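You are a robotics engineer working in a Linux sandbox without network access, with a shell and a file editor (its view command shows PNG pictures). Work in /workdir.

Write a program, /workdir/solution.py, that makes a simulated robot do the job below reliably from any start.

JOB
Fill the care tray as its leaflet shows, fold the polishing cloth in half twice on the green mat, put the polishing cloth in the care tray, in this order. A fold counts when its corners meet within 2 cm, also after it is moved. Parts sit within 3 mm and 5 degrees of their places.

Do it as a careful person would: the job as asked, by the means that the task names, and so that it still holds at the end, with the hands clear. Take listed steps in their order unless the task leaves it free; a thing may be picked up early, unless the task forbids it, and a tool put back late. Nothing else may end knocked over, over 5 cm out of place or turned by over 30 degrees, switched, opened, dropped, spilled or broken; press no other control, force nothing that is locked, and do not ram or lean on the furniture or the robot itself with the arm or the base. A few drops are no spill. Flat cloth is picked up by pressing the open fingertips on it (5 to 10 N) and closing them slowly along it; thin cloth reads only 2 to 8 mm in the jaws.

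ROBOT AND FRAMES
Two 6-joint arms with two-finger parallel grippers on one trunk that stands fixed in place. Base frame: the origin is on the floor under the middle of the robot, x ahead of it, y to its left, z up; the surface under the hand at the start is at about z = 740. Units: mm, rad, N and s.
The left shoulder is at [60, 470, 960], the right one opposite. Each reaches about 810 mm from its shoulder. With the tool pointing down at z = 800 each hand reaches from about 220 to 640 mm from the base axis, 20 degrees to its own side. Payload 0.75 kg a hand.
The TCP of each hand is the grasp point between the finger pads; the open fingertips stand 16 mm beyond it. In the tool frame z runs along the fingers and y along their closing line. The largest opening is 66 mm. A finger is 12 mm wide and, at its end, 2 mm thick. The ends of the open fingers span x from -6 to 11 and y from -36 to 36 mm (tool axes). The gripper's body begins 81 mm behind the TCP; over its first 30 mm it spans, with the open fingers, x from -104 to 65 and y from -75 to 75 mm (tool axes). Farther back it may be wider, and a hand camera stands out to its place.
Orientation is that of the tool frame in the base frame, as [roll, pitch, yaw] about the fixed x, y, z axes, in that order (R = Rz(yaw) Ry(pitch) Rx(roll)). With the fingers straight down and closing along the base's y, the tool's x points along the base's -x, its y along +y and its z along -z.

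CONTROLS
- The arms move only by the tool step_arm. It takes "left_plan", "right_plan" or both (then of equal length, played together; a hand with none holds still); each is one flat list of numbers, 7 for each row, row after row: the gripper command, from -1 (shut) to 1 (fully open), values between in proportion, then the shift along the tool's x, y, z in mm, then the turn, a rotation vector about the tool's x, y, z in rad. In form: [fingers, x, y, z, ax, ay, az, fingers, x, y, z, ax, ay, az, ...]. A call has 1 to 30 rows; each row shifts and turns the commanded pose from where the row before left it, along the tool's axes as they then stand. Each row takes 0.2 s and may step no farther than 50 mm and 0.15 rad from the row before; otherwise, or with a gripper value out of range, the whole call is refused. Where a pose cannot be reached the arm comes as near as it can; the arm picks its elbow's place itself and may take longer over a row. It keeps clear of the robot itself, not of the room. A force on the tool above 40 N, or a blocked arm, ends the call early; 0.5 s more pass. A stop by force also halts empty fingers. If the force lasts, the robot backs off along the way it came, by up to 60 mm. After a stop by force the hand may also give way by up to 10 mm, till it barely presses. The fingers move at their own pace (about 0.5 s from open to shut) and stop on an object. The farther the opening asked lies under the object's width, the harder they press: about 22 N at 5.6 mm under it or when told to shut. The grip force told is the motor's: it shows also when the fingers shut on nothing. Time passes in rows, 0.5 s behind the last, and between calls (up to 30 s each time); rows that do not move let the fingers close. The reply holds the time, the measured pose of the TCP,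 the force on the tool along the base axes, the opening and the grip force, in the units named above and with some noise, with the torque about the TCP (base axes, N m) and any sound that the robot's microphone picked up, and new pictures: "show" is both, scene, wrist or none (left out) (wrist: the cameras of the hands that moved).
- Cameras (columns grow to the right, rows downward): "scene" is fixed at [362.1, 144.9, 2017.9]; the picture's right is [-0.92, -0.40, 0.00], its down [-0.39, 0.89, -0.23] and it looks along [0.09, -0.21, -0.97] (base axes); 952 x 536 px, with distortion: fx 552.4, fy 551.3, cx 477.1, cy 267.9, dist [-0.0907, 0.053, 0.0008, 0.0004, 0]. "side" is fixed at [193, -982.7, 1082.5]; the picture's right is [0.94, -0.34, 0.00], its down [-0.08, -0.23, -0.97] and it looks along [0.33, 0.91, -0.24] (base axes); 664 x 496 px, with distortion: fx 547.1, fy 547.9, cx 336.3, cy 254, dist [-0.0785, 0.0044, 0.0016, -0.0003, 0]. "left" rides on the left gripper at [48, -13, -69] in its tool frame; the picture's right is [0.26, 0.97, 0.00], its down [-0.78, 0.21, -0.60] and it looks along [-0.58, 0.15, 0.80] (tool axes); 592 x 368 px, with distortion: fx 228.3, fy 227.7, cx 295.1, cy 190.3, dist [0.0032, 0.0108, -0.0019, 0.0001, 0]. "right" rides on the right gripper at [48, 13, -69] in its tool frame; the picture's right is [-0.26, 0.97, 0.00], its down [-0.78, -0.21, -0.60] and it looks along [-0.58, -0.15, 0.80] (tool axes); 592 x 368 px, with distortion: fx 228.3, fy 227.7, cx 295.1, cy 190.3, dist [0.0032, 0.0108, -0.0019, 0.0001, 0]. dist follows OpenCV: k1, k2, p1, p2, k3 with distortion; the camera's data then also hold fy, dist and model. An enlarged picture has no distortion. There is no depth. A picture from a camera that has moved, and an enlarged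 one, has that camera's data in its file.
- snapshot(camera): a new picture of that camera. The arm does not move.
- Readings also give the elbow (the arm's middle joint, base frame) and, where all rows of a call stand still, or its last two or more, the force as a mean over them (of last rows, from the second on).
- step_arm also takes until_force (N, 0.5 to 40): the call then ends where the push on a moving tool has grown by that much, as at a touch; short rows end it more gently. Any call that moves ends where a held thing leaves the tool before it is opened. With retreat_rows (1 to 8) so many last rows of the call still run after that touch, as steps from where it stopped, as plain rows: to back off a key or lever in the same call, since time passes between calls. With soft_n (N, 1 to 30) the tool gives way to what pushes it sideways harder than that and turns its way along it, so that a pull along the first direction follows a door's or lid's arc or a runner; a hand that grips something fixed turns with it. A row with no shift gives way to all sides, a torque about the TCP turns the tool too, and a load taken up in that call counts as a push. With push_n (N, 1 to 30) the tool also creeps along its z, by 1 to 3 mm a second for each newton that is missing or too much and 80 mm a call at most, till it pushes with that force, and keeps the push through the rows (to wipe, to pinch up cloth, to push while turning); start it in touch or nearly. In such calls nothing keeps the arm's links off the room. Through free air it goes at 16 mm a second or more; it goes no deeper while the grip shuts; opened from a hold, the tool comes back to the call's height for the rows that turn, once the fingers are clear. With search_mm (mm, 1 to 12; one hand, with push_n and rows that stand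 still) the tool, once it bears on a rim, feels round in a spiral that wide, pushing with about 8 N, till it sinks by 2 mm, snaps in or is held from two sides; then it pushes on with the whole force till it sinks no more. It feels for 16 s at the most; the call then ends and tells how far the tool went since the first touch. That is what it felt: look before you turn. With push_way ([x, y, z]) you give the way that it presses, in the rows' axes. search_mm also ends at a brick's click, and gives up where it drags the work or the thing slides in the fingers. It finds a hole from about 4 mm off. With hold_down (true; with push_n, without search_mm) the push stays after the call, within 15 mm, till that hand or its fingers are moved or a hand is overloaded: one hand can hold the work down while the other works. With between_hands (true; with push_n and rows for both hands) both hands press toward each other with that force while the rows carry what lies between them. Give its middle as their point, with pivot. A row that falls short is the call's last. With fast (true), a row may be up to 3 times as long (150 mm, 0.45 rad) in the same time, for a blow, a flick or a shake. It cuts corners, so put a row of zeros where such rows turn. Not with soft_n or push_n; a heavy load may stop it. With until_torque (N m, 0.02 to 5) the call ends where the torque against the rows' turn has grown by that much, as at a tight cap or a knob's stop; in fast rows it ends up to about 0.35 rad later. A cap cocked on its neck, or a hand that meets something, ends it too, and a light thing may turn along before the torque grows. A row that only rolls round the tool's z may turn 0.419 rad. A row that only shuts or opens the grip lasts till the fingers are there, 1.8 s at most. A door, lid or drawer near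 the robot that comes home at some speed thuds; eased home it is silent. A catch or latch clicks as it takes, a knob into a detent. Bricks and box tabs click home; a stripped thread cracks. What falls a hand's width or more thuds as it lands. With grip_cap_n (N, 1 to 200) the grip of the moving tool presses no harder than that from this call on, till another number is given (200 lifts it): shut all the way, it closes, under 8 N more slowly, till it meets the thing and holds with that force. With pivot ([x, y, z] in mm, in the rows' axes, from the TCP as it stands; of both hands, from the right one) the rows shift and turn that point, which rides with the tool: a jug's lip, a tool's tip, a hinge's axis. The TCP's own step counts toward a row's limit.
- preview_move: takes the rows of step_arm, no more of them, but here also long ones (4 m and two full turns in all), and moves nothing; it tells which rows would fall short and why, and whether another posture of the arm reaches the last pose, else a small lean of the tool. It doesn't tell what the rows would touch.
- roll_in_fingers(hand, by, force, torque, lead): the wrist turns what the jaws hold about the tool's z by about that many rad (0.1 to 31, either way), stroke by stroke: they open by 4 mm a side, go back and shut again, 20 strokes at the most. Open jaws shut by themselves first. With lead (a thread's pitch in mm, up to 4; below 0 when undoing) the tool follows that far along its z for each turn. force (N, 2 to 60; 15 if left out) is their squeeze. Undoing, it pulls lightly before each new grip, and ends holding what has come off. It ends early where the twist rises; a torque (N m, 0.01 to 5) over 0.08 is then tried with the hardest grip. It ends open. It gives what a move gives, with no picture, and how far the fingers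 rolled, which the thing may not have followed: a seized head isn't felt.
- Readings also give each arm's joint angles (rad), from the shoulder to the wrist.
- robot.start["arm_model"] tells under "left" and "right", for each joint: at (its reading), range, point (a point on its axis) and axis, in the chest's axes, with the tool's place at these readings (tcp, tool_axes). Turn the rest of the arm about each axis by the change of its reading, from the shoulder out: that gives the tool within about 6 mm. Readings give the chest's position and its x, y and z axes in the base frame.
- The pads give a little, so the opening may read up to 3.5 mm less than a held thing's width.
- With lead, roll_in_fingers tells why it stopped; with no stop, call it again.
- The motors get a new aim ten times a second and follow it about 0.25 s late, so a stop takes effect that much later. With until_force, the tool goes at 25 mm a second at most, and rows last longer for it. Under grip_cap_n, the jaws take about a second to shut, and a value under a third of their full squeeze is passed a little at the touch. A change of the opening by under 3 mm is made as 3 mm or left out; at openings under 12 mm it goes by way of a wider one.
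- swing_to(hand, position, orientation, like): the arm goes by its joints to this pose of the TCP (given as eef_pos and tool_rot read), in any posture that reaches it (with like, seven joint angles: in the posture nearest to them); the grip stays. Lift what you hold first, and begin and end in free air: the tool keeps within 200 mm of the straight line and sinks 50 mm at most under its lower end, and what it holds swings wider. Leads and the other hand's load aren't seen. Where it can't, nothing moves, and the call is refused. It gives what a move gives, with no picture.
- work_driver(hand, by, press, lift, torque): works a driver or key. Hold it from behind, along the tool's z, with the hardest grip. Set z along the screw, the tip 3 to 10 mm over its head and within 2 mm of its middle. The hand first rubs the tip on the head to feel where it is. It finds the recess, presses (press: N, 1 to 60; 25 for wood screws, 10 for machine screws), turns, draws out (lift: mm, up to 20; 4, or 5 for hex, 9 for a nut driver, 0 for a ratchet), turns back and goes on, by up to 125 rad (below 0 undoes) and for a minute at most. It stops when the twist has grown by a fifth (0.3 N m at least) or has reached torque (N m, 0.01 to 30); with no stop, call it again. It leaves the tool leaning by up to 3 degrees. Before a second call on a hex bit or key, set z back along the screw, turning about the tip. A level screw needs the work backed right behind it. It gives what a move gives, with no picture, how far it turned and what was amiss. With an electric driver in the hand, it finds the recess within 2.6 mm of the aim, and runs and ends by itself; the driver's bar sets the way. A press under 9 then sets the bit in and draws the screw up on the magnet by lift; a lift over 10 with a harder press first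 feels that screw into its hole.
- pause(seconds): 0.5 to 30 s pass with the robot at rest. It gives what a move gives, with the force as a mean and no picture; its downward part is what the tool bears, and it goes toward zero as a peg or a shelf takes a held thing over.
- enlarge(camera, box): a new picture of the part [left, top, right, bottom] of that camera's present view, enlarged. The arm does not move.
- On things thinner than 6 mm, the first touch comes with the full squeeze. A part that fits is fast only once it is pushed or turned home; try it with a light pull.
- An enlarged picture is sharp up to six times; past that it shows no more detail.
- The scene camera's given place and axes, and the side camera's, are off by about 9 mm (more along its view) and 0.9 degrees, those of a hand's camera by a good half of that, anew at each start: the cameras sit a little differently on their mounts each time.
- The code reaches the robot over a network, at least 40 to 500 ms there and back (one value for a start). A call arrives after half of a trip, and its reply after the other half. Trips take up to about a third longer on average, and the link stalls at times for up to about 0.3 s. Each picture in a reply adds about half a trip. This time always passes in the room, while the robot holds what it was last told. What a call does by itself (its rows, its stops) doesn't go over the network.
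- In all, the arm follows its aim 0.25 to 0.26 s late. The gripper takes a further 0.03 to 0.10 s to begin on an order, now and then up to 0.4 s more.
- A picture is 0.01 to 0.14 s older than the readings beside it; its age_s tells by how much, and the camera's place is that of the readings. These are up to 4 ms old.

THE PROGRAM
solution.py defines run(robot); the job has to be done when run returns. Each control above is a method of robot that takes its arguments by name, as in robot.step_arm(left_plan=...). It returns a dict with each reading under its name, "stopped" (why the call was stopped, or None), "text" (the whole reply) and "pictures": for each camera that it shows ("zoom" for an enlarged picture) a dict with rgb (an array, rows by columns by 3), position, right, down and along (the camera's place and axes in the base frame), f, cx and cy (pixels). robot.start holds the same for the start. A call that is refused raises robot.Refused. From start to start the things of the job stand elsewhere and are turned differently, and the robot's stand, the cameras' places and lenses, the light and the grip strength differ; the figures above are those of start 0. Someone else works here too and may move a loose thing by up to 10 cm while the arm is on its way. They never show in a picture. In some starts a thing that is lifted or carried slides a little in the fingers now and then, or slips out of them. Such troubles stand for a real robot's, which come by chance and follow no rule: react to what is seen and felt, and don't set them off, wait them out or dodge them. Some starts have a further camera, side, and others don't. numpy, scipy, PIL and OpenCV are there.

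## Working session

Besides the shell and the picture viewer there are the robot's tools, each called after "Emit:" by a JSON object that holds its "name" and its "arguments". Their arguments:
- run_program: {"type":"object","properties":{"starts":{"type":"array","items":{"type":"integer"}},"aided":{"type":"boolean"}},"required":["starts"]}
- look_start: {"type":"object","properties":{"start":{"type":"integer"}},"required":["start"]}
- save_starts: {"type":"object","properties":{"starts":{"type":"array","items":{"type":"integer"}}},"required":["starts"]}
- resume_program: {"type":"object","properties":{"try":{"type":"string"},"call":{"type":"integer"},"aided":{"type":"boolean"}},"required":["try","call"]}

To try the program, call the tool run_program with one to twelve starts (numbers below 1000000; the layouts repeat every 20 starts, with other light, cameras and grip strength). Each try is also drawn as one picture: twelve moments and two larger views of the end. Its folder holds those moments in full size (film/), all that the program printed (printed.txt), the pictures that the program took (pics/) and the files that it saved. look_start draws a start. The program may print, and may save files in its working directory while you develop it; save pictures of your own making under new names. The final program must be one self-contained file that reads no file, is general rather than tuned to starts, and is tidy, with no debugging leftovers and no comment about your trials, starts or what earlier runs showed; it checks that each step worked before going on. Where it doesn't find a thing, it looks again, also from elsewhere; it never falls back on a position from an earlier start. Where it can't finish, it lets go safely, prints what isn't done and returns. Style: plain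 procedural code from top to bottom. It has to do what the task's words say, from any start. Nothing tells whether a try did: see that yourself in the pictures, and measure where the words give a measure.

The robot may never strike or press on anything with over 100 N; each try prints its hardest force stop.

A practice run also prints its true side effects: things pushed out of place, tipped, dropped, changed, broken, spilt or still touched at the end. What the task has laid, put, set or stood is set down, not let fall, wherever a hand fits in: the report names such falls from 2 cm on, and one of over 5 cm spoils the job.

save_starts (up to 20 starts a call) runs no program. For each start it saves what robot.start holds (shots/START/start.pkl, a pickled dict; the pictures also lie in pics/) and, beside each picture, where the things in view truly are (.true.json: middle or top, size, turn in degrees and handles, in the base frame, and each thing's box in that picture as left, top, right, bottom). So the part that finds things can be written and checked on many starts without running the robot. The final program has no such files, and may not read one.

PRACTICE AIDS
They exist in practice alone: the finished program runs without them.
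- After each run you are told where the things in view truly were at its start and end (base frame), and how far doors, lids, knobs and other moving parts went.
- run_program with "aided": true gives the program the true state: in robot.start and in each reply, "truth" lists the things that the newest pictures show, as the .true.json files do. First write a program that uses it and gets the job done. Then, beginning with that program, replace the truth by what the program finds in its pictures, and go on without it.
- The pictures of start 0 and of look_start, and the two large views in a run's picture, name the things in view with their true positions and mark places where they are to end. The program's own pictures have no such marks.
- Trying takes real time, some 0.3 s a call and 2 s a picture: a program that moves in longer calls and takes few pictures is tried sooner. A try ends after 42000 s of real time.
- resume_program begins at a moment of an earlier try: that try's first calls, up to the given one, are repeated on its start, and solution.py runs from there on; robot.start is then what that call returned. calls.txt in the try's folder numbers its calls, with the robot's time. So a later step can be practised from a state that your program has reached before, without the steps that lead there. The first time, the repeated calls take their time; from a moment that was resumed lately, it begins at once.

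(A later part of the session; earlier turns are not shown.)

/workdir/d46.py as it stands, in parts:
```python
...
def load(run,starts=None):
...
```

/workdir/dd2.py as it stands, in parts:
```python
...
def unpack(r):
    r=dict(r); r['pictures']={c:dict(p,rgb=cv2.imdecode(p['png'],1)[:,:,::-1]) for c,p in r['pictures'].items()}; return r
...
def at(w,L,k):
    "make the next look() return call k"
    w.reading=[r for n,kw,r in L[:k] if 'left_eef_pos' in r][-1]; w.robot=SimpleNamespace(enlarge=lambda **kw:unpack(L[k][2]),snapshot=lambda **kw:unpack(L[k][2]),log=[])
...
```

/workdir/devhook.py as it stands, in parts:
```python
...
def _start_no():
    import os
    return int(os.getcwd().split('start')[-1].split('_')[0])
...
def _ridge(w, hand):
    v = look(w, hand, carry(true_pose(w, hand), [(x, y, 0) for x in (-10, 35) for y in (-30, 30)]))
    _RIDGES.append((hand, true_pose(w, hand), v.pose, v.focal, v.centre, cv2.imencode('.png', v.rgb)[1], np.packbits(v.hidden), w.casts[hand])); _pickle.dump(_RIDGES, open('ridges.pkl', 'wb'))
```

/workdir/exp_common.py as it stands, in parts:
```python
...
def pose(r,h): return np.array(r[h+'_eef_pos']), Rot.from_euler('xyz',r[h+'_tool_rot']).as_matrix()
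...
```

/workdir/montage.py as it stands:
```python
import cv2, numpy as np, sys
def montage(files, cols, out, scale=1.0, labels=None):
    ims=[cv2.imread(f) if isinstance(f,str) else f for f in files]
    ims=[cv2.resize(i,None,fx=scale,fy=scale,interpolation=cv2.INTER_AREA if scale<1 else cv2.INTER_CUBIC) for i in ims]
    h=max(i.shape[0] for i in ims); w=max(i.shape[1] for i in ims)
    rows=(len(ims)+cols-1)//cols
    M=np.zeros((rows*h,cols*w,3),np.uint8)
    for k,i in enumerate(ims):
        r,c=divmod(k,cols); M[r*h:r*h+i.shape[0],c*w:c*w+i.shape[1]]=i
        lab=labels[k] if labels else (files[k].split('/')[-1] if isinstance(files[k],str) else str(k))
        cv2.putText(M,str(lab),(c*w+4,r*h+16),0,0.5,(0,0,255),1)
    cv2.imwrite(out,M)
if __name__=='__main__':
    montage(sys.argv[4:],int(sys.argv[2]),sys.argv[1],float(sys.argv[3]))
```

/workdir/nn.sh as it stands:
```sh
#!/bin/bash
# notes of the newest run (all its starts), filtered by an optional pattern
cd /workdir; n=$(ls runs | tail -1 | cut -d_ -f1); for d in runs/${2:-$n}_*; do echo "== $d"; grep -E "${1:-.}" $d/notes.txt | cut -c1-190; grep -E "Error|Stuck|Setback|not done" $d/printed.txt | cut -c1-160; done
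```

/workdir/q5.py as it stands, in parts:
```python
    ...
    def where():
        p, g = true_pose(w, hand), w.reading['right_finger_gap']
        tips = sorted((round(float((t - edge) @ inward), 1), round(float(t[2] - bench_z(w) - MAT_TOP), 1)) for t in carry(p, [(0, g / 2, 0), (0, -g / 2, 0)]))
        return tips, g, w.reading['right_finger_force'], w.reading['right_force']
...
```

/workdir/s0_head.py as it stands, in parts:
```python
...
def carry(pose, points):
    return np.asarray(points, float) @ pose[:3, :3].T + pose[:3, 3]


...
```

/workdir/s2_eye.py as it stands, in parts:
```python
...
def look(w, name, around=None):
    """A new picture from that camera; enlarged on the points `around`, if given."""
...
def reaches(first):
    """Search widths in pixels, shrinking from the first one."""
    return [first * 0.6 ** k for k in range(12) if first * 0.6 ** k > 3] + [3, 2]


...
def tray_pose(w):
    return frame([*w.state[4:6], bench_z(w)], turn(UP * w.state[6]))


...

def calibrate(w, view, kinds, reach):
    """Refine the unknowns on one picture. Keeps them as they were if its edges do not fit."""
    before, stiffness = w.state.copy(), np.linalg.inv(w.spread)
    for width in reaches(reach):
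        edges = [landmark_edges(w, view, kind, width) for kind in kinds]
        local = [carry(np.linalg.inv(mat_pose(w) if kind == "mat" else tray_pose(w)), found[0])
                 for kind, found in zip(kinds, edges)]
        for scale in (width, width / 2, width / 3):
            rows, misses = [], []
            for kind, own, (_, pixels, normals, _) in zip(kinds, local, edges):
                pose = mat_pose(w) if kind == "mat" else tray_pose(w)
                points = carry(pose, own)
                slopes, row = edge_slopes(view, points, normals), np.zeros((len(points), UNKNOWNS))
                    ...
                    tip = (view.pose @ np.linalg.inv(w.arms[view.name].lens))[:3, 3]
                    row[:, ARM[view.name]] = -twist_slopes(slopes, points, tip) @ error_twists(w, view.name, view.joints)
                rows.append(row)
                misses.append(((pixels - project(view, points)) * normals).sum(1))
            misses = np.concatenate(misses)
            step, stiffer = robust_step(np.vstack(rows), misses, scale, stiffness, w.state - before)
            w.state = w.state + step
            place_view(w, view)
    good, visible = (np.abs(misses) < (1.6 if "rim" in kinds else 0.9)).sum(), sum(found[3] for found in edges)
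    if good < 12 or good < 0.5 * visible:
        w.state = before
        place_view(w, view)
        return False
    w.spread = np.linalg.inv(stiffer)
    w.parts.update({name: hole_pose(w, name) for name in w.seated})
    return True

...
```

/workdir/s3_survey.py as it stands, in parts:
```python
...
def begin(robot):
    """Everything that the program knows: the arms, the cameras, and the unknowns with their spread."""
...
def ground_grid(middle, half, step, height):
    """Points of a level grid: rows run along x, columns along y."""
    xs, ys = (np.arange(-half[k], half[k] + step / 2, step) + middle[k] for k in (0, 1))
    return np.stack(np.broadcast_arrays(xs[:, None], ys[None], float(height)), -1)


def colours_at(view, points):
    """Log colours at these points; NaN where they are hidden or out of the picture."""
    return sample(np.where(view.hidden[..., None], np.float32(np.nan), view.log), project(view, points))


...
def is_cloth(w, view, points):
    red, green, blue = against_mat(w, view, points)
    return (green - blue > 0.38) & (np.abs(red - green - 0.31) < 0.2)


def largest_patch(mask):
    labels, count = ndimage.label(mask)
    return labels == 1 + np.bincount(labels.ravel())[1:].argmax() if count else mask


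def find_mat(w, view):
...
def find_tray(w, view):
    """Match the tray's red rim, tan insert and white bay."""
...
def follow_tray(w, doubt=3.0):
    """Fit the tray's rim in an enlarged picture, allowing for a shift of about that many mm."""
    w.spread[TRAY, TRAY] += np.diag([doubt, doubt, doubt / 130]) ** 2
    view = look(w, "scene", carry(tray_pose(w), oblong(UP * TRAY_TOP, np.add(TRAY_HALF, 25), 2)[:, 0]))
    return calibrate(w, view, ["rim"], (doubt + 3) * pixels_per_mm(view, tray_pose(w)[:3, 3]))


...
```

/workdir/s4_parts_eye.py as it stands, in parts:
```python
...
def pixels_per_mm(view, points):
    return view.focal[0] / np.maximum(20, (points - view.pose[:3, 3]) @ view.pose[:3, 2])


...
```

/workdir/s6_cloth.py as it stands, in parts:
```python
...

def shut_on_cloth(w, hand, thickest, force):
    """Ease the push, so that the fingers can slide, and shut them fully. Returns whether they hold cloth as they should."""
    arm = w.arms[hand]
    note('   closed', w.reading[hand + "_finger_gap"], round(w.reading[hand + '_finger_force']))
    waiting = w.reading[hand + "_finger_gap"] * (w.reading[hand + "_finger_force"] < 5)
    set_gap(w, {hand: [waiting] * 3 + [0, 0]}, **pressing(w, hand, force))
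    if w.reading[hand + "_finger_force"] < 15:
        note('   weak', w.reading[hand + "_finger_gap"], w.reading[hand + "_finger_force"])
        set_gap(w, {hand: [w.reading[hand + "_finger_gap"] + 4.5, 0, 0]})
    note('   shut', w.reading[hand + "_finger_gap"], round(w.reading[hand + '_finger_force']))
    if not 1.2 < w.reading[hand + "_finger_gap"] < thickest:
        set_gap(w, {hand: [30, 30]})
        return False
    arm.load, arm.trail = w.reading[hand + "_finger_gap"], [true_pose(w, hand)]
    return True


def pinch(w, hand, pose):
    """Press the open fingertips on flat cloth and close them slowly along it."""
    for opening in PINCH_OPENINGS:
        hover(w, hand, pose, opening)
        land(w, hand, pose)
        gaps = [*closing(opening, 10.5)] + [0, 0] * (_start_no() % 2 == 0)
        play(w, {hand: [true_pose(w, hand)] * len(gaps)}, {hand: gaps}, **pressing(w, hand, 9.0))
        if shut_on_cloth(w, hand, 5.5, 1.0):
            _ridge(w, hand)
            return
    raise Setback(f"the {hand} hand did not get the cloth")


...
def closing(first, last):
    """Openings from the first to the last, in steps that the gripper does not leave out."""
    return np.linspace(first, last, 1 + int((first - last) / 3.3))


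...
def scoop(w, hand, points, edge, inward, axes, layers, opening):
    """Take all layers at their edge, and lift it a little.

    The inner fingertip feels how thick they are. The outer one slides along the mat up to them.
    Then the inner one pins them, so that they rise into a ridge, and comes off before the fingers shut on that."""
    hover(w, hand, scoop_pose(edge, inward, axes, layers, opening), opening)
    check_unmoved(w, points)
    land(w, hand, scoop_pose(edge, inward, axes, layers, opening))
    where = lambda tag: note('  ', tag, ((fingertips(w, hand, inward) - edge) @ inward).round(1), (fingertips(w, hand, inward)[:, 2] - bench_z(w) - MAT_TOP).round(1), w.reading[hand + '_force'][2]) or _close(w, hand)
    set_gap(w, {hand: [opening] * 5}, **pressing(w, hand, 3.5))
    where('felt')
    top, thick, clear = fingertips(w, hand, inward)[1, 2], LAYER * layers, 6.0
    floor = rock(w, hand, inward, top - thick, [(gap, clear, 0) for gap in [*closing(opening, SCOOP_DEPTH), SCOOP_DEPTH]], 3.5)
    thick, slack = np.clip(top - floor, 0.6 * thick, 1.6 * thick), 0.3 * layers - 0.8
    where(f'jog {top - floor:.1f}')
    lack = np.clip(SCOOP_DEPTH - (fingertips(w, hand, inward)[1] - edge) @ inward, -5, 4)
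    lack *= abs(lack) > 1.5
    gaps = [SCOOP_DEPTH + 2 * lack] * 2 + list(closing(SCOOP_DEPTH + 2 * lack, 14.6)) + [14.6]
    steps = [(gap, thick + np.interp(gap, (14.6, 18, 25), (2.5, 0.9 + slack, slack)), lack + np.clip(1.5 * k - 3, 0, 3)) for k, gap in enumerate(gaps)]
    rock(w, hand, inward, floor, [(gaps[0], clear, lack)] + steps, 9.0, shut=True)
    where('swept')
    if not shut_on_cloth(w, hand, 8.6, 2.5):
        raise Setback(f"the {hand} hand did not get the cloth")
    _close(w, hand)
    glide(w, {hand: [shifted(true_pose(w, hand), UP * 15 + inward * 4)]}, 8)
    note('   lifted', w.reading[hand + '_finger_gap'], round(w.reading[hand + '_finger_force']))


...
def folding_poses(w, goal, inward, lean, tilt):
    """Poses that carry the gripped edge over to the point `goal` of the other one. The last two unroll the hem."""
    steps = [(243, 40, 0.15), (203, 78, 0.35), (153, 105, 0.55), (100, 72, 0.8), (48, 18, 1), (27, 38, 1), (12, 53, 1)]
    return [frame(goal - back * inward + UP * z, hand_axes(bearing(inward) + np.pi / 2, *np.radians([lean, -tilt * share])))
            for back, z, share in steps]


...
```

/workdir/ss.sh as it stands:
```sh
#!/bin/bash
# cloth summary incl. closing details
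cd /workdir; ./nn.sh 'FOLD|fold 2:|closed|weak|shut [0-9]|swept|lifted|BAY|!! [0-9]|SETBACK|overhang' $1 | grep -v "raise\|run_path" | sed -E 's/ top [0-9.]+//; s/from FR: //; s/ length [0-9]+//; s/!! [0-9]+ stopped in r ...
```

```bash
cd /workdir && python3 - <<'E'
s=open('s2_eye.py').read()
s=s.replace('''def calibrate(w, view, kinds, reach):
    """Refine the unknowns on one picture. Keeps them as they were if its edges do not fit."""
    before, stiffness = w.state.copy(), np.linalg.inv(w.spread)
    for width in reaches(reach):
''','''def calibrate(w, view, kinds, reach, blur=1.0):
    """Refine the unknowns on a picture that is sharp to `blur` pixels. Keeps them as they were if its edges do not fit."""
    before, stiffness = w.state.copy(), np.linalg.inv(w.spread)
    for width in blur * np.array(reaches(reach / blur)):
''')
s=s.replace('''(np.abs(misses) < (1.6 if "rim" in kinds else 0.9)).sum()''','''(np.abs(misses) < 0.9 * blur).sum()''')
open('s2_eye.py','w').write(s)
s=open('s3_survey.py').read()
s=s.replace('''(doubt + 3) * pixels_per_mm(view, tray_pose(w)[:3, 3]))''','''(doubt + 3) * pixels_per_mm(view, tray_pose(w)[:3, 3]), 2.8)''')
open('s3_survey.py','w').write(s)
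E
cat > d48.py <<'E'
import dd2,sys
from dd2 import *
dd2.note=lambda *a:None
import os
for d in sorted(glob.glob('runs/09*')+glob.glob('runs/08[259]_*')):
    try: L=pickle.load(open(d+'/log.pkl','rb'))
    except Exception as e: continue
    if L[2][0]!='snapshot' or L[3][0]!='snapshot' or L[4][0]!='enlarge': continue
    out=[]
    for blur in (1.0,2.8):
        w=begin(SimpleNamespace(start=unpack(L[0][2])))
        at(w,L,2); v=look(w,'scene'); ok=find_mat(w,v)
        at(w,L,3); v=look(w,'scene'); at(w,L,4)
        _c=dd2.__dict__.setdefault('_cal',dd2.calibrate)
        dd2.calibrate=lambda w,view,kinds,reach,b=1.0: _c(w,view,kinds,reach,blur if 'rim' in kinds else b)
        f=find_tray(w,v)
        out.append((f,(w.state[4:6]-w.state[:2]-[0,-305]).round(1),np.degrees(w.state[6]-w.state[3]).round(2),w.state[2].round(1)))
    print(d[5:],*out[0],'|',*out[1])
E
python3 d48.py
```

```text
082_start160 True [-6.5 -1.7] 0.16 738.8 | True [-5.9 -1.5] 0.16 738.8
082_start161 True [-3.1 -0.2] 0.08 738.5 | True [-1.9 -0.1] 0.09 738.6
082_start163 True [-0.3 -2.3] 0.1 740.5 | True [-0.3 -2. ] 0.14 740.5
082_start164 True [-0.1 -2.7] 0.07 739.7 | True [-0.7 -1.9] -0.03 739.9
082_start167 True [-2.  -0.9] -0.05 739.0 | True [-1.4 -1. ] -0.01 738.9
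082_start168 True [-0.2 -2.2] 0.07 739.8 | True [ 0.1 -2.3] 0.15 739.7
082_start170 True [-1.8 -1.3] -0.18 739.0 | True [-1.3 -1.7] -0.05 738.9
082_start171 True [-4.  -1.9] 0.2 739.9 | True [-4.1 -1.7] 0.18 740.0
082_start172 True [-2.  -1.8] 0.07 739.1 | True [-1.8 -1.5] 0.07 739.1
082_start173 True [-2.9 -1.6] 0.09 739.2 | True [-2.4 -1.5] 0.07 739.2
082_start175 True [-6.7 -0.4] 0.08 738.9 | True [-6.4 -0.4] 0.02 739.0
082_start179 True [-5.4 -1.7] 0.12 739.6 | True [-5.1 -1.5] 0.12 739.6
085_start180 True [-2.5 -0.4] 0.17 740.5 | True [-1.8 -0.5] 0.13 740.5
085_start181 True [-4.9 -1.5] 0.11 740.6 | True [-4.4 -1.4] 0.13 740.6
085_start182 True [-2.6 -2.6] 0.05 740.0 | True [-2.6 -2. ] 0.1 740.1
085_start183 True [-5.4 -1.6] 0.12 739.8 | True [-5.3 -1.6] 0.13 739.8
085_start184 True [-4.3 -1.3] 0.17 740.7 | True [-3.9 -1.2] 0.13 740.7
085_start185 True [0.3 0.4] 0.22 739.0 | True [0.3 0.3] 0.23 739.0
085_start186 True [-2.7 -2.2] 0.12 739.4 | True [-2.7 -1.9] 0.1 739.5
085_start187 True [-0.7 -0.6] -0.02 739.0 | True [ 0.3 -0.3] 0.03 739.1
085_start188 True [-3.7 -1.6] 0.16 738.7 | True [-3.5 -1.5] 0.14 738.8
085_start189 True [-3.4 -0.5] 0.09 739.6 | True [-2.9 -0.6] -0.0 739.7
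085_start190 True [-7.2 -2.4] 0.21 740.2 | True [-7.3 -2.1] 0.15 740.2
085_start191 True [-0.3 -2.1] -0.08 740.7 | True [ 0.1 -2. ] -0.12 740.6
089_start164 True [-0.4 -2.6] 0.07 739.8 | True [-0.8 -1.9] -0.03 739.9
089_start190 True [-7.3 -2.4] 0.19 740.2 | True [-7.3 -2.1] 0.15 740.2
090_start202 True [-5.9 -1.3] -0.09 739.8 | True [-4.4 -2. ] 0.08 739.6
090_start203 True [ 1.9 -2.7] 0.1 739.5 | True [ 1.5 -2.1] 0.09 739.6
090_start205 True [-3.4 -2. ] -0.08 740.7 | True [-3. -2.] -0.08 740.7
090_start206 False [-468.   331.6] 0.52 740.4 | True [-3.6 -2.1] -0.13 740.9
090_start207 True [-5.  -1.2] 0.22 739.4 | True [-4.6 -1.3] 0.2 739.4
090_start208 True [-12.7  -1.1] 0.03 739.2 | True [-12.   -1.4] 0.1 739.2
090_start209 True [-2.5 -1.3] -0.03 740.1 | True [-2.4 -1.4] -0.03 740.0
090_start210 True [-2.2 -1.3] -0.15 740.1 | True [-1.8 -1.4] -0.15 740.1
090_start211 True [-1.1 -1.8] -0.03 740.6 | True [-0.6 -1.9] -0.08 740.5
090_start212 True [-2.7 -1.5] -0.07 739.7 | True [-2.1 -1.5] -0.04 739.6
090_start213 True [-3.2 -1.2] 0.16 739.6 | True [-2.9 -1.1] 0.09 739.7
090_start214 True [-4.9 -2. ] -0.02 740.1 | True [-4.8 -2. ] -0.04 740.0
```

```bash
cd /workdir && python3 - <<'E'
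s=open('s6_cloth.py').read()
s=s.replace('''def shut_on_cloth(w, hand, thickest, force):
    """Ease the push, so that the fingers can slide, and shut them fully. Returns whether they hold cloth as they should."""''','''def shut_on_cloth(w, hand, thinnest, thickest, force):
    """Ease the push, so that the fingers can slide, and shut them fully. Returns whether they hold cloth as they should."""''')
s=s.replace('''if not 1.2 < w.reading[hand + "_finger_gap"] < thickest:''','''if not thinnest < w.reading[hand + "_finger_gap"] < thickest:''')
s=s.replace('''gaps = [*closing(opening, 10.5)] + [0, 0] * (_start_no() % 2 == 0)''','''gaps = [*closing(opening, 10.5), 0, 0]''')
s=s.replace('''        if shut_on_cloth(w, hand, 5.5, 1.0):
            _ridge(w, hand)
            return''','''        if shut_on_cloth(w, hand, 1.2, 5.5, 1.0):
            return''')
s=s.replace('''9.0, shut=True)
    where('swept')
    if not shut_on_cloth(w, hand, 8.6, 2.5):''','''9.0, shut=layers == 2)
    where('swept')
    if not shut_on_cloth(w, hand, *{2: (1.2, 8.6, 2.5), 4: (3.25, 8.6, 1.0)}[layers]):''')
s=s.replace("(48, 18, 1), (27, 38, 1), (12, 53, 1)]","(50, 18, 1), (29, 38, 1), (14, 53, 1)]")
open('s6_cloth.py','w').write(s)
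E
cat d46.py d40.py; ./ss.sh 090 | head -150
```

```text
from dd2 import *
def load(run,starts=None):
    out=[]
    for f in sorted(glob.glob(f'runs/{run}_start*/corn.pkl')):
        s=f.split('start')[1][:3]
        for e in pickle.load(open(f,'rb')):
            rgb=cv2.imdecode(e['png'],1); p=dict(rgb=rgb,position=e['pose'][:3,3],right=e['pose'][:3,0],down=e['pose'][:3,1],along=e['pose'][:3,2],f=e['focal'][0],fy=e['focal'][1],cx=e['centre'][0],cy=e['centre'][1])
            v=make_view(p,'right'); v.pose=e['pose']; v.hidden=np.unpackbits(e['hidden'])[:rgb.shape[0]*rgb.shape[1]].reshape(rgb.shape[:2])>0
            out.append(SimpleNamespace(s=s,v=v,**e))
    return out
if __name__=='__main__':
    ims=[]
    for e in load(sys.argv[1]):
        if e.kind!=sys.argv[2] or str(e.tag) not in sys.argv[3]: continue
        g=carry(e.corner,ground_grid((-24,14),(36,26),.25,5)); im=np.nan_to_num(sample(e.v.rgb,project(e.v,g)))[::-1,::-1]
        m=np.median(im[150:,:100].mean(-1)); im=np.clip((im-m)*1.8+140,0,255).astype(np.uint8)[...,::-1].copy()
        eye=carry(np.linalg.inv(e.corner),e.pose[:3,3])
        for c,col in zip(e.C,[(0,0,255),(255,0,0),(255,255,0),(255,0,255)]):
            q=eye+(c-eye)*(5-eye[2])/(c[2]-eye[2]); cv2.circle(im,(int((40-q[1])*4),int((12-q[0])*4)),3,col,1)
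        cv2.putText(im,f"{e.s} {e.tag}",(30,14),0,.45,(255,255,255),1); ims.append(im)
    print(eye); montage(ims,6,'v/a.png')
import sys,pickle,cv2,numpy as np
from montage import montage
# d40.py run starts kinds cols [tags]: corner pictures
ims=[]
for s in sys.argv[2].split(','):
    for e in pickle.load(open(f'runs/{sys.argv[1]}_start{s}/corn.pkl','rb')):
        if e['kind'] in sys.argv[3].split(',') and (len(sys.argv)<6 or str(e['tag']) in sys.argv[5]):
            im=cv2.imdecode(e['png'],1)[...,::-1]; im=cv2.resize(im,(400,240),interpolation=cv2.INTER_AREA)
            cv2.putText(im,f"{s} {e['tag']} {e['kind']}",(30,14),0,.45,(255,255,255),1); ims.append(im)
montage(ims,int(sys.argv[4]),'v/a.png')

202 c2.3 9 weak 2.3 9.2 s1.9 28 c2.7 9 weak 2.7 8.8 s2.3 27 F1 2 2 l(0,24,30) sw[32.8 38.6|1.1 2.9] c6.1 4 weak 6.1 4.2 s4.2 33 l2.7 33 F1 19 5
 FOLD2 22 NR [-2,-6,0] NL [-13,12,5] FL [-2,1,5] FOLD2 sq1 12 NR [-4,-1,-1] NL [-5,9,6] FL [-2,1,4] FOLD2 sq2 9 NR [-3,-1,-1] NL [-3,3,7] FL [-1,-1,4]
 carry0 oh 8.6 sw[29.1 37.5|2. 5.3] c9.1 32 s9.1 32 SETBACK
 carry0 oh 0.0 STOP17 sw[33.8 40.5|2.2 4.8] c7.2 12 weak 7.2 11.8 s6.8 20 l6.5 20 BAY 21 NR [-9,1,-1] NL [8,11,7] FL [4,3,5] 
203 c10.4 2 weak 2.6 9.1 s2.1 27 c9.9 2 weak 2.3 10.8 s2.1 27 F1 3 3 l(6,6,30) sw[30.9 35.4|1.5 2.6] c4.7 32 s4.4 32 l4.4 32 F1 2 3
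 FOLD2 14 NR [0,-3,-2] NL [1,8,7] FL [2,1,4] FOLD2 sq1 13 NR [1,-1,-2] NL [-3,1,10] FL [1,-1,7]
 carry0 oh -1.2 STOP14 sw[29.2 37.3|1.3 4.2] c8.6 10 weak 8.6 9.1 s7.8 14 l7.8 14 BAY 12 NR [2,1,-1] NL [4,8,8] FL [5,3,6] 
205 c9.4 2 weak 2.5 8.9 s2.2 21 STOP8 c13.0 0 s2.2 25 F1 2 3 l(0,18,30) sw[23. 30.3|1.1 3. ] c7.6 8 weak 7.2 6.8 s6.8 10 l6.8 10 F1 2 2
 FOLD2 12 NR [1,1,-2] NL [-2,7,8] FL [-1,2,4]
 carry0 oh -0.9 STOP16 sw[34.6 37.9|3. 4.3] c3.6 24 s3.6 24 l3.6 23 BAY 9 NR [2,9,-2] NL [3,7,4] FL [1,1,2] 
206 
207 STOP13 c9.9 1 weak 2.4 10.0 s2.0 27 STOP9 c10.5 2 weak 2.4 7.6 s2.0 28 F1 2 2 l(0,18,0) sw[36.4 39.4|2.6 3.6] c3.1 32 s3.1 32 l3.1 31
 FOLD2 22 NR [-1,-4,-2] NL [-16,-5,8] FL [-11,-18,6] FOLD2 sq1 23 NR [-2,-3,-1] NL [-2,-11,11] FL [-4,-22,4] FOLD2 sq2 29 NR [-2,-3,-1] NL [-8,-24,6] FL [-6,-28,0]
 carry0 oh 19.5 STOP14 sw[25.6 31.2|4.2 6.5] c6.1 26 s6.3 26 l5.4 24 BAY 37 NR [4,8,-2] NL [2,-25,0] FL [4,-29,-1] 
208 c2.6 11 weak 2.6 10.5 s2.2 29 c2.6 9 weak 2.6 8.9 s2.2 24 F1 1 3 l(0,0,30) sw[30.9 36. |1.5 3.1] c5.3 29 s5.3 29 l5.3 29 F1 3 2
 FOLD2 18 NR [-1,-1,-2] NL [-5,10,12] FL [-3,4,4] FOLD2 sq1 15 NR [-3,0,-2] NL [-5,2,13] FL [-2,0,5]
 carry0 oh 2.3 STOP18 sw[29.1 39.1|1.9 6. ] c10.9 29 s10.9 30 SETBACK
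 carry0 oh -3.5 sw[24.3 33.1|1.6 4.9] c9.4 28 s9.4 28 SETBACK
 carry0 oh -2.1 !! 164 stopped in row 14 (right hand): the force on the tool passed its limit at 40 N (the readings are from after th STOP7 sw[34.5 38.1|2.5 3.9] c3.8 30 s3.8 29 l3.8 29 BAY 15 NR [-3,2,-2] NL [6,11,6] FL [2,5,4] 
209 c12.2 0 s2.2 23 c10.3 3 weak 2.4 8.5 s2.2 20 F1 2 3 l(0,12,60) sw[33.9 36.8|1.3 2.2] c3.0 23 s3.0 23 l3.0 23 F1 3 5
 FOLD2 18 NR [-1,-6,-1] NL [-16,2,5] FL [-10,-12,6] FOLD2 sq1 16 NR [-7,-4,-2] NL [-1,-5,6] FL [-3,-15,5] FOLD2 sq2 22 NR [-6,-2,-2] NL [-6,-13,6] FL [-7,-21,4]
 carry0 oh 14.7 sw[35.8 43.1|1.7 5.1] c8.1 5 weak 8.1 5.8 s7.3 11 l7.3 11 BAY 20 NR [-7,0,0] NL [-6,-7,3] FL [-17,-10,0] 
210 
211 STOP13 c8.8 2 s2.2 16 c11.2 2 s2.2 24 F1 2 2 l(0,18,60) sw[32.1 38.7|1.6 3.8] c7.0 14 weak 7.0 13.9 s6.8 12 l6.3 10 F1 7 6
 FOLD2 14 NR [-1,-6,0] NL [-8,1,8] FL [-9,-10,4] FOLD2 sq1 18 NR [-1,-5,-1] NL [0,-8,10] FL [-4,-17,3] FOLD2 sq2 20 NR [-1,-4,-1] NL [-4,-13,10] FL [-5,-19,3]
 carry0 oh 6.8 sw[31.2 36.7|2.2 4.2] c5.8 5 weak 5.8 5.4 s4.6 24 l4.5 24 BAY 19 NR [-7,1,-2] NL [4,-4,13] FL [1,-6,14] 
212 c2.8 6 weak 2.8 6.1 s2.5 17 c2.2 21 s2.2 21 F1 2 4 l(0,18,60) sw[23.5 30.8|0.7 2.5] c7.5 5 weak 7.2 4.8 s5.8 17 l5.8 18 F1 3 4
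 FOLD2 12 NR [1,-3,-2] NL [-1,4,7] FL [-1,-1,4]
 carry0 oh -1.2 sw[33.9 37.7|4.6 6. ] c4.0 21 s4.0 21 l4.0 21 BAY 10 NR [2,4,-2] NL [2,9,4] FL [1,4,2] 
213 STOP13 c12.5 0 s1.9 23 STOP8 c8.2 3 s2.2 18 F1 2 3 l(0,12,90) sw[26.3 33.7|1.5 3.5] c7.7 5 weak 7.0 4.1 s4.5 23 l4.5 23 F1 11 14
 FOLD2 19 NR [-4,-12,-1] NL [-7,4,9] FL [-6,-13,7] FOLD2 sq1 21 NR [-8,-5,-2] NL [-3,-4,11] FL [-4,-19,7] FOLD2 sq2 32 NR [-6,-1,-1] NL [5,-19,8] FL [4,-31,3]
 carry0 oh 0.0 STOP17 sw[35.4 37.8|5.3 6.3] c2.6 23 s2.6 23 l2.6 23 BAY 273 NR [1,3,1] NL [73,-259,5] FL [71,-261,3] 
214 grep: runs/090_start206/notes.txt: No such file or directory
```

```bash
cd /workdir && python3 d46.py 090 y90 01 && python3 -c "
import cv2; print(cv2.imread('v/a.png').shape)"
```

```text
[-34.35 -39.14 119.81]
(867, 1254, 3)
```

View /workdir/v/a.png

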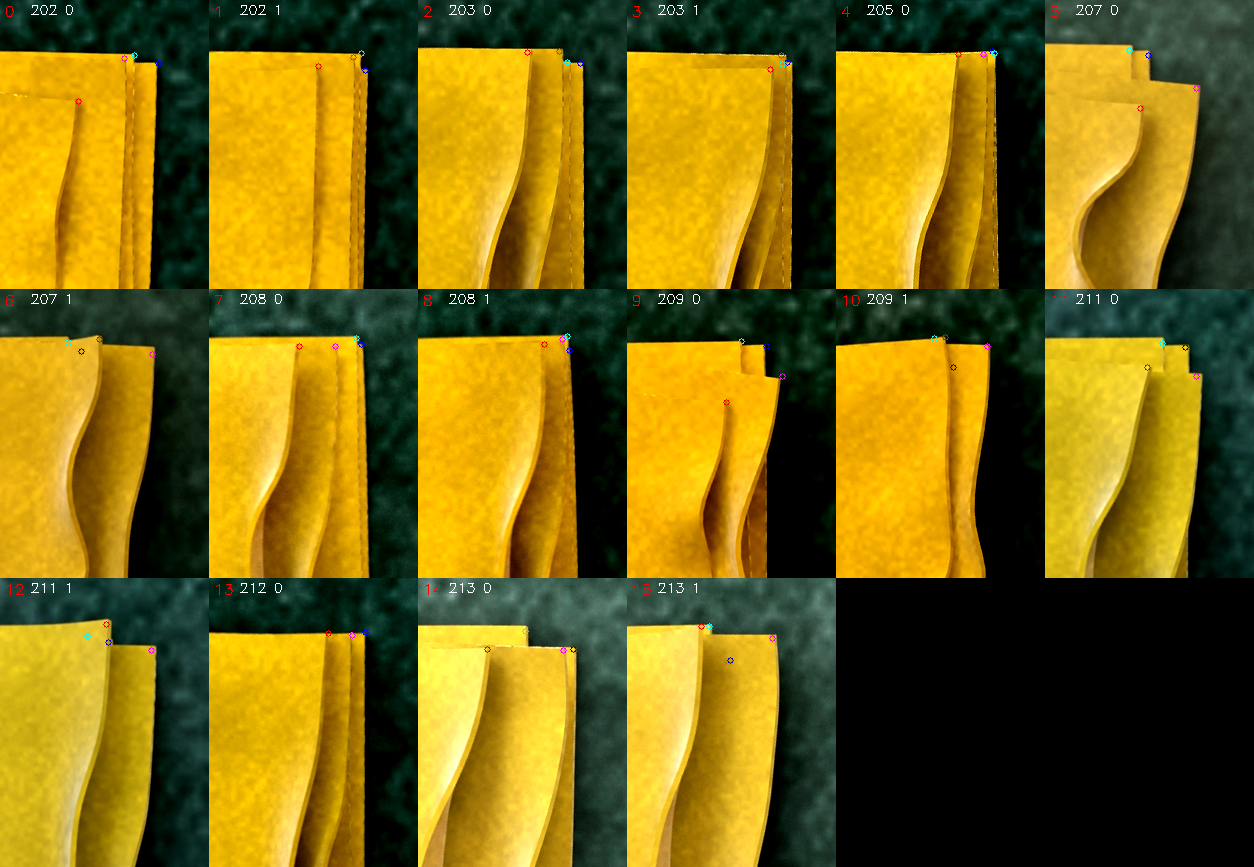

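```bash
cd /workdir && cat > d49.py <<'E'
from d46 import *
def top_corner(w, view, corner, dbg=None):
    step = 0.25
    local = ground_grid((-20, 20), (32, 36), step, 5)[:, ::-1]
    grid = carry(corner, local)
    cloth = ndimage.binary_opening(is_cloth(w, view, grid), iterations=4)
    shade = np.nan_to_num(colours_at(view, grid)[..., :2].mean(-1))
    drop = -ndimage.gaussian_filter(shade, (4, 1.6), order=(0, 1)) / step
    drop += ndimage.gaussian_filter(shade, (4, 8), order=(0, 1)) / step
    if dbg is not None: dbg.update(drop=drop, cloth=cloth, local=local)
ims=[]
E=[e for r in ('089','090') for e in load(r) if e.kind=='y90']
for e in E:
    w=SimpleNamespace(casts={'right':e.cast}); d={}
    top_corner(w,e.v,e.corner,d)
    im=np.clip(d['drop']/0.08*255,0,255).astype(np.uint8); im=np.dstack([im,im,im]); im[~d['cloth'],0]=120
    im=im[::-1].copy(); eye=carry(np.linalg.inv(e.corner),e.pose[:3,3])
    for c,col in zip(e.C[[0,3]],[(0,0,255),(255,0,255)]):
        q=eye+(c-eye)*(5-eye[2])/(c[2]-eye[2]); cv2.circle(im,(int((56-q[1])*4),int((12-q[0])*4)),3,col,1)
    cv2.putText(im,f"{e.s} {e.tag}",(30,14),0,.45,(255,255,255),1); ims.append(cv2.resize(im,None,fx=.75,fy=.75,interpolation=cv2.INTER_AREA))
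montage(ims,6,'v/a.png')
E
python3 d49.py
```

```text
(no output)
```

View /workdir/v/a.png

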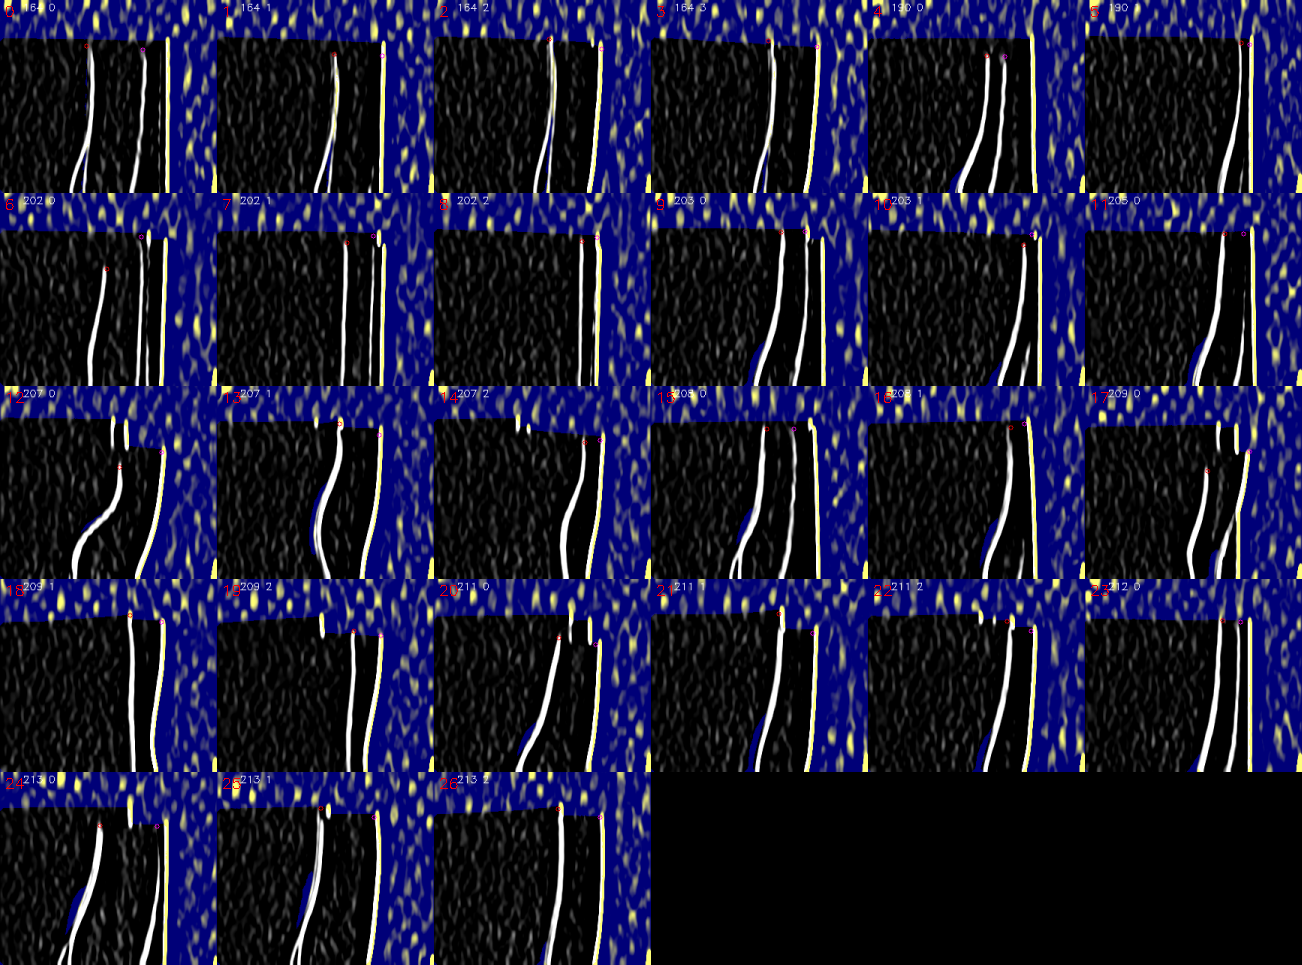

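```bash
cd /workdir && cat > d49.py <<'E'
from d46 import *
def read_corner(w, view, corner):
    """Where the top layer's corner lies, and how far inward the next layer's hem, from the stack's outermost corner."""
    local = ground_grid((-18, 20), (32, 36), 0.25, 5)
    xs, ys, grid = local[:, 0, 0], local[0, :, 1], carry(corner, local)
    cloth = largest_patch(ndimage.binary_opening(is_cloth(w, view, grid), iterations=4))
    shade = np.nan_to_num(colours_at(view, grid)[..., :2].mean(-1))
    sharp, soft = (ndimage.gaussian_filter(shade, (4, width), order=(0, 1)) for width in (1.6, 8))
    labels, _ = ndimage.label((sharp - soft > 0.01) & ndimage.binary_dilation(cloth, iterations=5))
    hems = np.isin(labels, [k for k, (rows, _) in enumerate(ndimage.find_objects(labels), 1) if np.ptp(xs[rows]) > 12])
    innermost = np.where(hems, ys, -99).max(1)
    end = np.argmax(np.r_[(np.diff(innermost) < -2) & (xs[1:] > -30), True]) - 4
    if not cloth.any() or innermost[end] == -99: return None
    beyond = ys[hems[end - 12] & (ys < innermost[end - 12] - 3.5)]
    outermost = np.array([xs[cloth.any(1)].max(), ys[cloth[xs > -25].any(0)].min()])
    return np.array([xs[end], innermost[end] - 0.7]), (beyond.max() if len(beyond) else innermost[end]) - 0.7, outermost
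E=[e for r in ('089','090') for e in load(r) if e.kind=='y90']
for e in E:
    w=SimpleNamespace(casts={'right':e.cast}); r=read_corner(w,e.v,e.corner)
    C=e.C; o=np.array([C[:,0].max(),C[:,1].min()])
    print(e.s,e.tag,'outer',r[2],o.round(1),'NL',r[0]-r[2],(C[0,:2]-o).round(1),'z',C[0,2].round(),'FL',round(r[1]-r[2][1],1),round(C[3,1]-o[1],1),'NR FR',(C[1:3,1]-o[1]).round(1))
E
python3 d49.py
```

```text
164 0 outer [-0.75  0.25] [-0.6  2.2] NL [-4.5  25.55] [-5.7 18.8] z 20.0 FL 7.3 5.9 NR FR [0. 1.]
164 1 outer [-0.25  0.5 ] [-2.   0.5] NL [-7.  15.8] [-7.4 10.9] z 21.0 FL 0.1 0.0 NR FR [1.2 1.1]
164 2 outer [-0.25  0.75] [-1.9 -0.4] NL [-0.75 16.05] [-3.3 12. ] z 21.0 FL -0.2 0.0 NR FR [6.  4.1]
164 3 outer [-0.5  0.5] [-2.6  0.1] NL [-1.5 14.8] [-2.9 11. ] z 21.0 FL -0.2 0.0 NR FR [19.1 14.1]
190 0 outer [-0.75  1.25] [-0.8  1.3] NL [-6.25 14.8 ] [-6.5 13.8] z 9.0 FL 9.0 8.8 NR FR [1. 0.]
190 1 outer [0.   0.75] [-2.1  1. ] NL [-0.5   4.05] [-1.1  2. ] z 9.0 FL -0.4 0.0 NR FR [2. 0.]
202 0 outer [-0.5  1. ] [-1.   1.2] NL [-13.    20.05] [-12.6  18.4] z 7.0 FL 7.6 7.0 NR FR [0.  5.9]
202 1 outer [-0.5  0.5] [-0.6  1.7] NL [-4.75 12.55] [-4.7 10. ] z 8.0 FL 3.0 1.9 NR FR [0.  0.9]
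202 2 outer [0. 1.] [-2.1  1.4] NL [-4.    5.55] [-2.9  4.1] z 9.0 FL 0.3 0.0 NR FR [0.1 1. ]
203 0 outer [ 0.25 -1.25] [-1.2  0.2] NL [-1.   13.05] [-1. 11.] z 10.0 FL 5.0 4.0 NR FR [0. 3.]
203 1 outer [-0.25 -1.  ] [-2.9  0.6] NL [-5.5   4.55] [-4.  2.] z 13.0 FL -0.2 0.0 NR FR [0. 1.]
205 0 outer [-0.5   0.25] [0.  0.7] NL [-1.5   9.55] [-3.1  7. ] z 11.0 FL 0.1 2.0 NR FR [1. 0.]
207 0 outer [1.5 1.5] [-0.   1.3] NL [-16.   14.3] [-15.9  12.9] z 11.0 FL 0.5 0.0 NR FR [14.1 18.1]
207 1 outer [0.5  1.75] [-1.   1.5] NL [ 0.  13.3] [-1.9 11. ] z 14.0 FL -0.4 0.0 NR FR [19. 22.]
207 2 outer [ 1.25 -0.25] [-0.   0.9] NL [-7.25  6.05] [-7.7  4. ] z 9.0 FL 0.1 0.0 NR FR [25.  28.1]
208 0 outer [0.25 1.  ] [0.1 2.7] NL [-2.5 17.3] [-4.9 11. ] z 15.0 FL 7.0 5.0 NR FR [0. 1.]
208 1 outer [0.5  1.25] [0.6 3.1] NL [-3.75  7.55] [-5.  2.] z 16.0 FL 0.6 0.0 NR FR [0. 0.]
209 0 outer [-1.  2.] [-0.7 -0. ] NL [-15.25  13.55] [-16.  14.] z 8.0 FL 1.0 0.0 NR FR [ 6.1 12.1]
209 1 outer [0.25 1.75] [-0.   1.1] NL [-0.5  11.05] [-1. 10.] z 9.0 FL 0.1 0.0 NR FR [11. 15.]
209 2 outer [-0.5  1.5] [-0.3  0.9] NL [-5.75  9.05] [-5.9  8. ] z 9.0 FL 0.1 0.0 NR FR [19. 21.]
211 0 outer [0. 1.] [-0.8  1.9] NL [-7.5  13.05] [-8. 11.] z 10.0 FL -0.2 0.0 NR FR [3.8 9.8]
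211 1 outer [1.75 1.25] [-2.   1.8] NL [ 0.  11.3] [-0.2  8.9] z 13.0 FL 11.3 0.0 NR FR [11.9 16.9]
211 2 outer [0.25 0.5 ] [-0.2  1.3] NL [-1.75  7.55] [-4.4  6. ] z 13.0 FL -0.2 0.0 NR FR [14.9 18.9]
212 0 outer [-1.25  1.25] [-0.8  1.8] NL [-0.25  9.55] [-2.1  7. ] z 10.0 FL 3.6 2.0 NR FR [0. 3.]
213 0 outer [0.25 0.75] [-0.7  1.4] NL [-6.   22.05] [-6.8 17. ] z 12.0 FL -0.2 0.0 NR FR [ 0.9 12.7]
213 1 outer [0.5 2. ] [0.4 1.7] NL [-2.75 19.8 ] [-3.2 14.9] z 14.0 FL 0.5 0.0 NR FR [14.2 18.8]
213 2 outer [0.75 0.  ] [-1.5  0.7] NL [-0.25 13.8 ] [ 0.  11.9] z 10.0 FL 0.1 0.0 NR FR [30.4 31.1]
```

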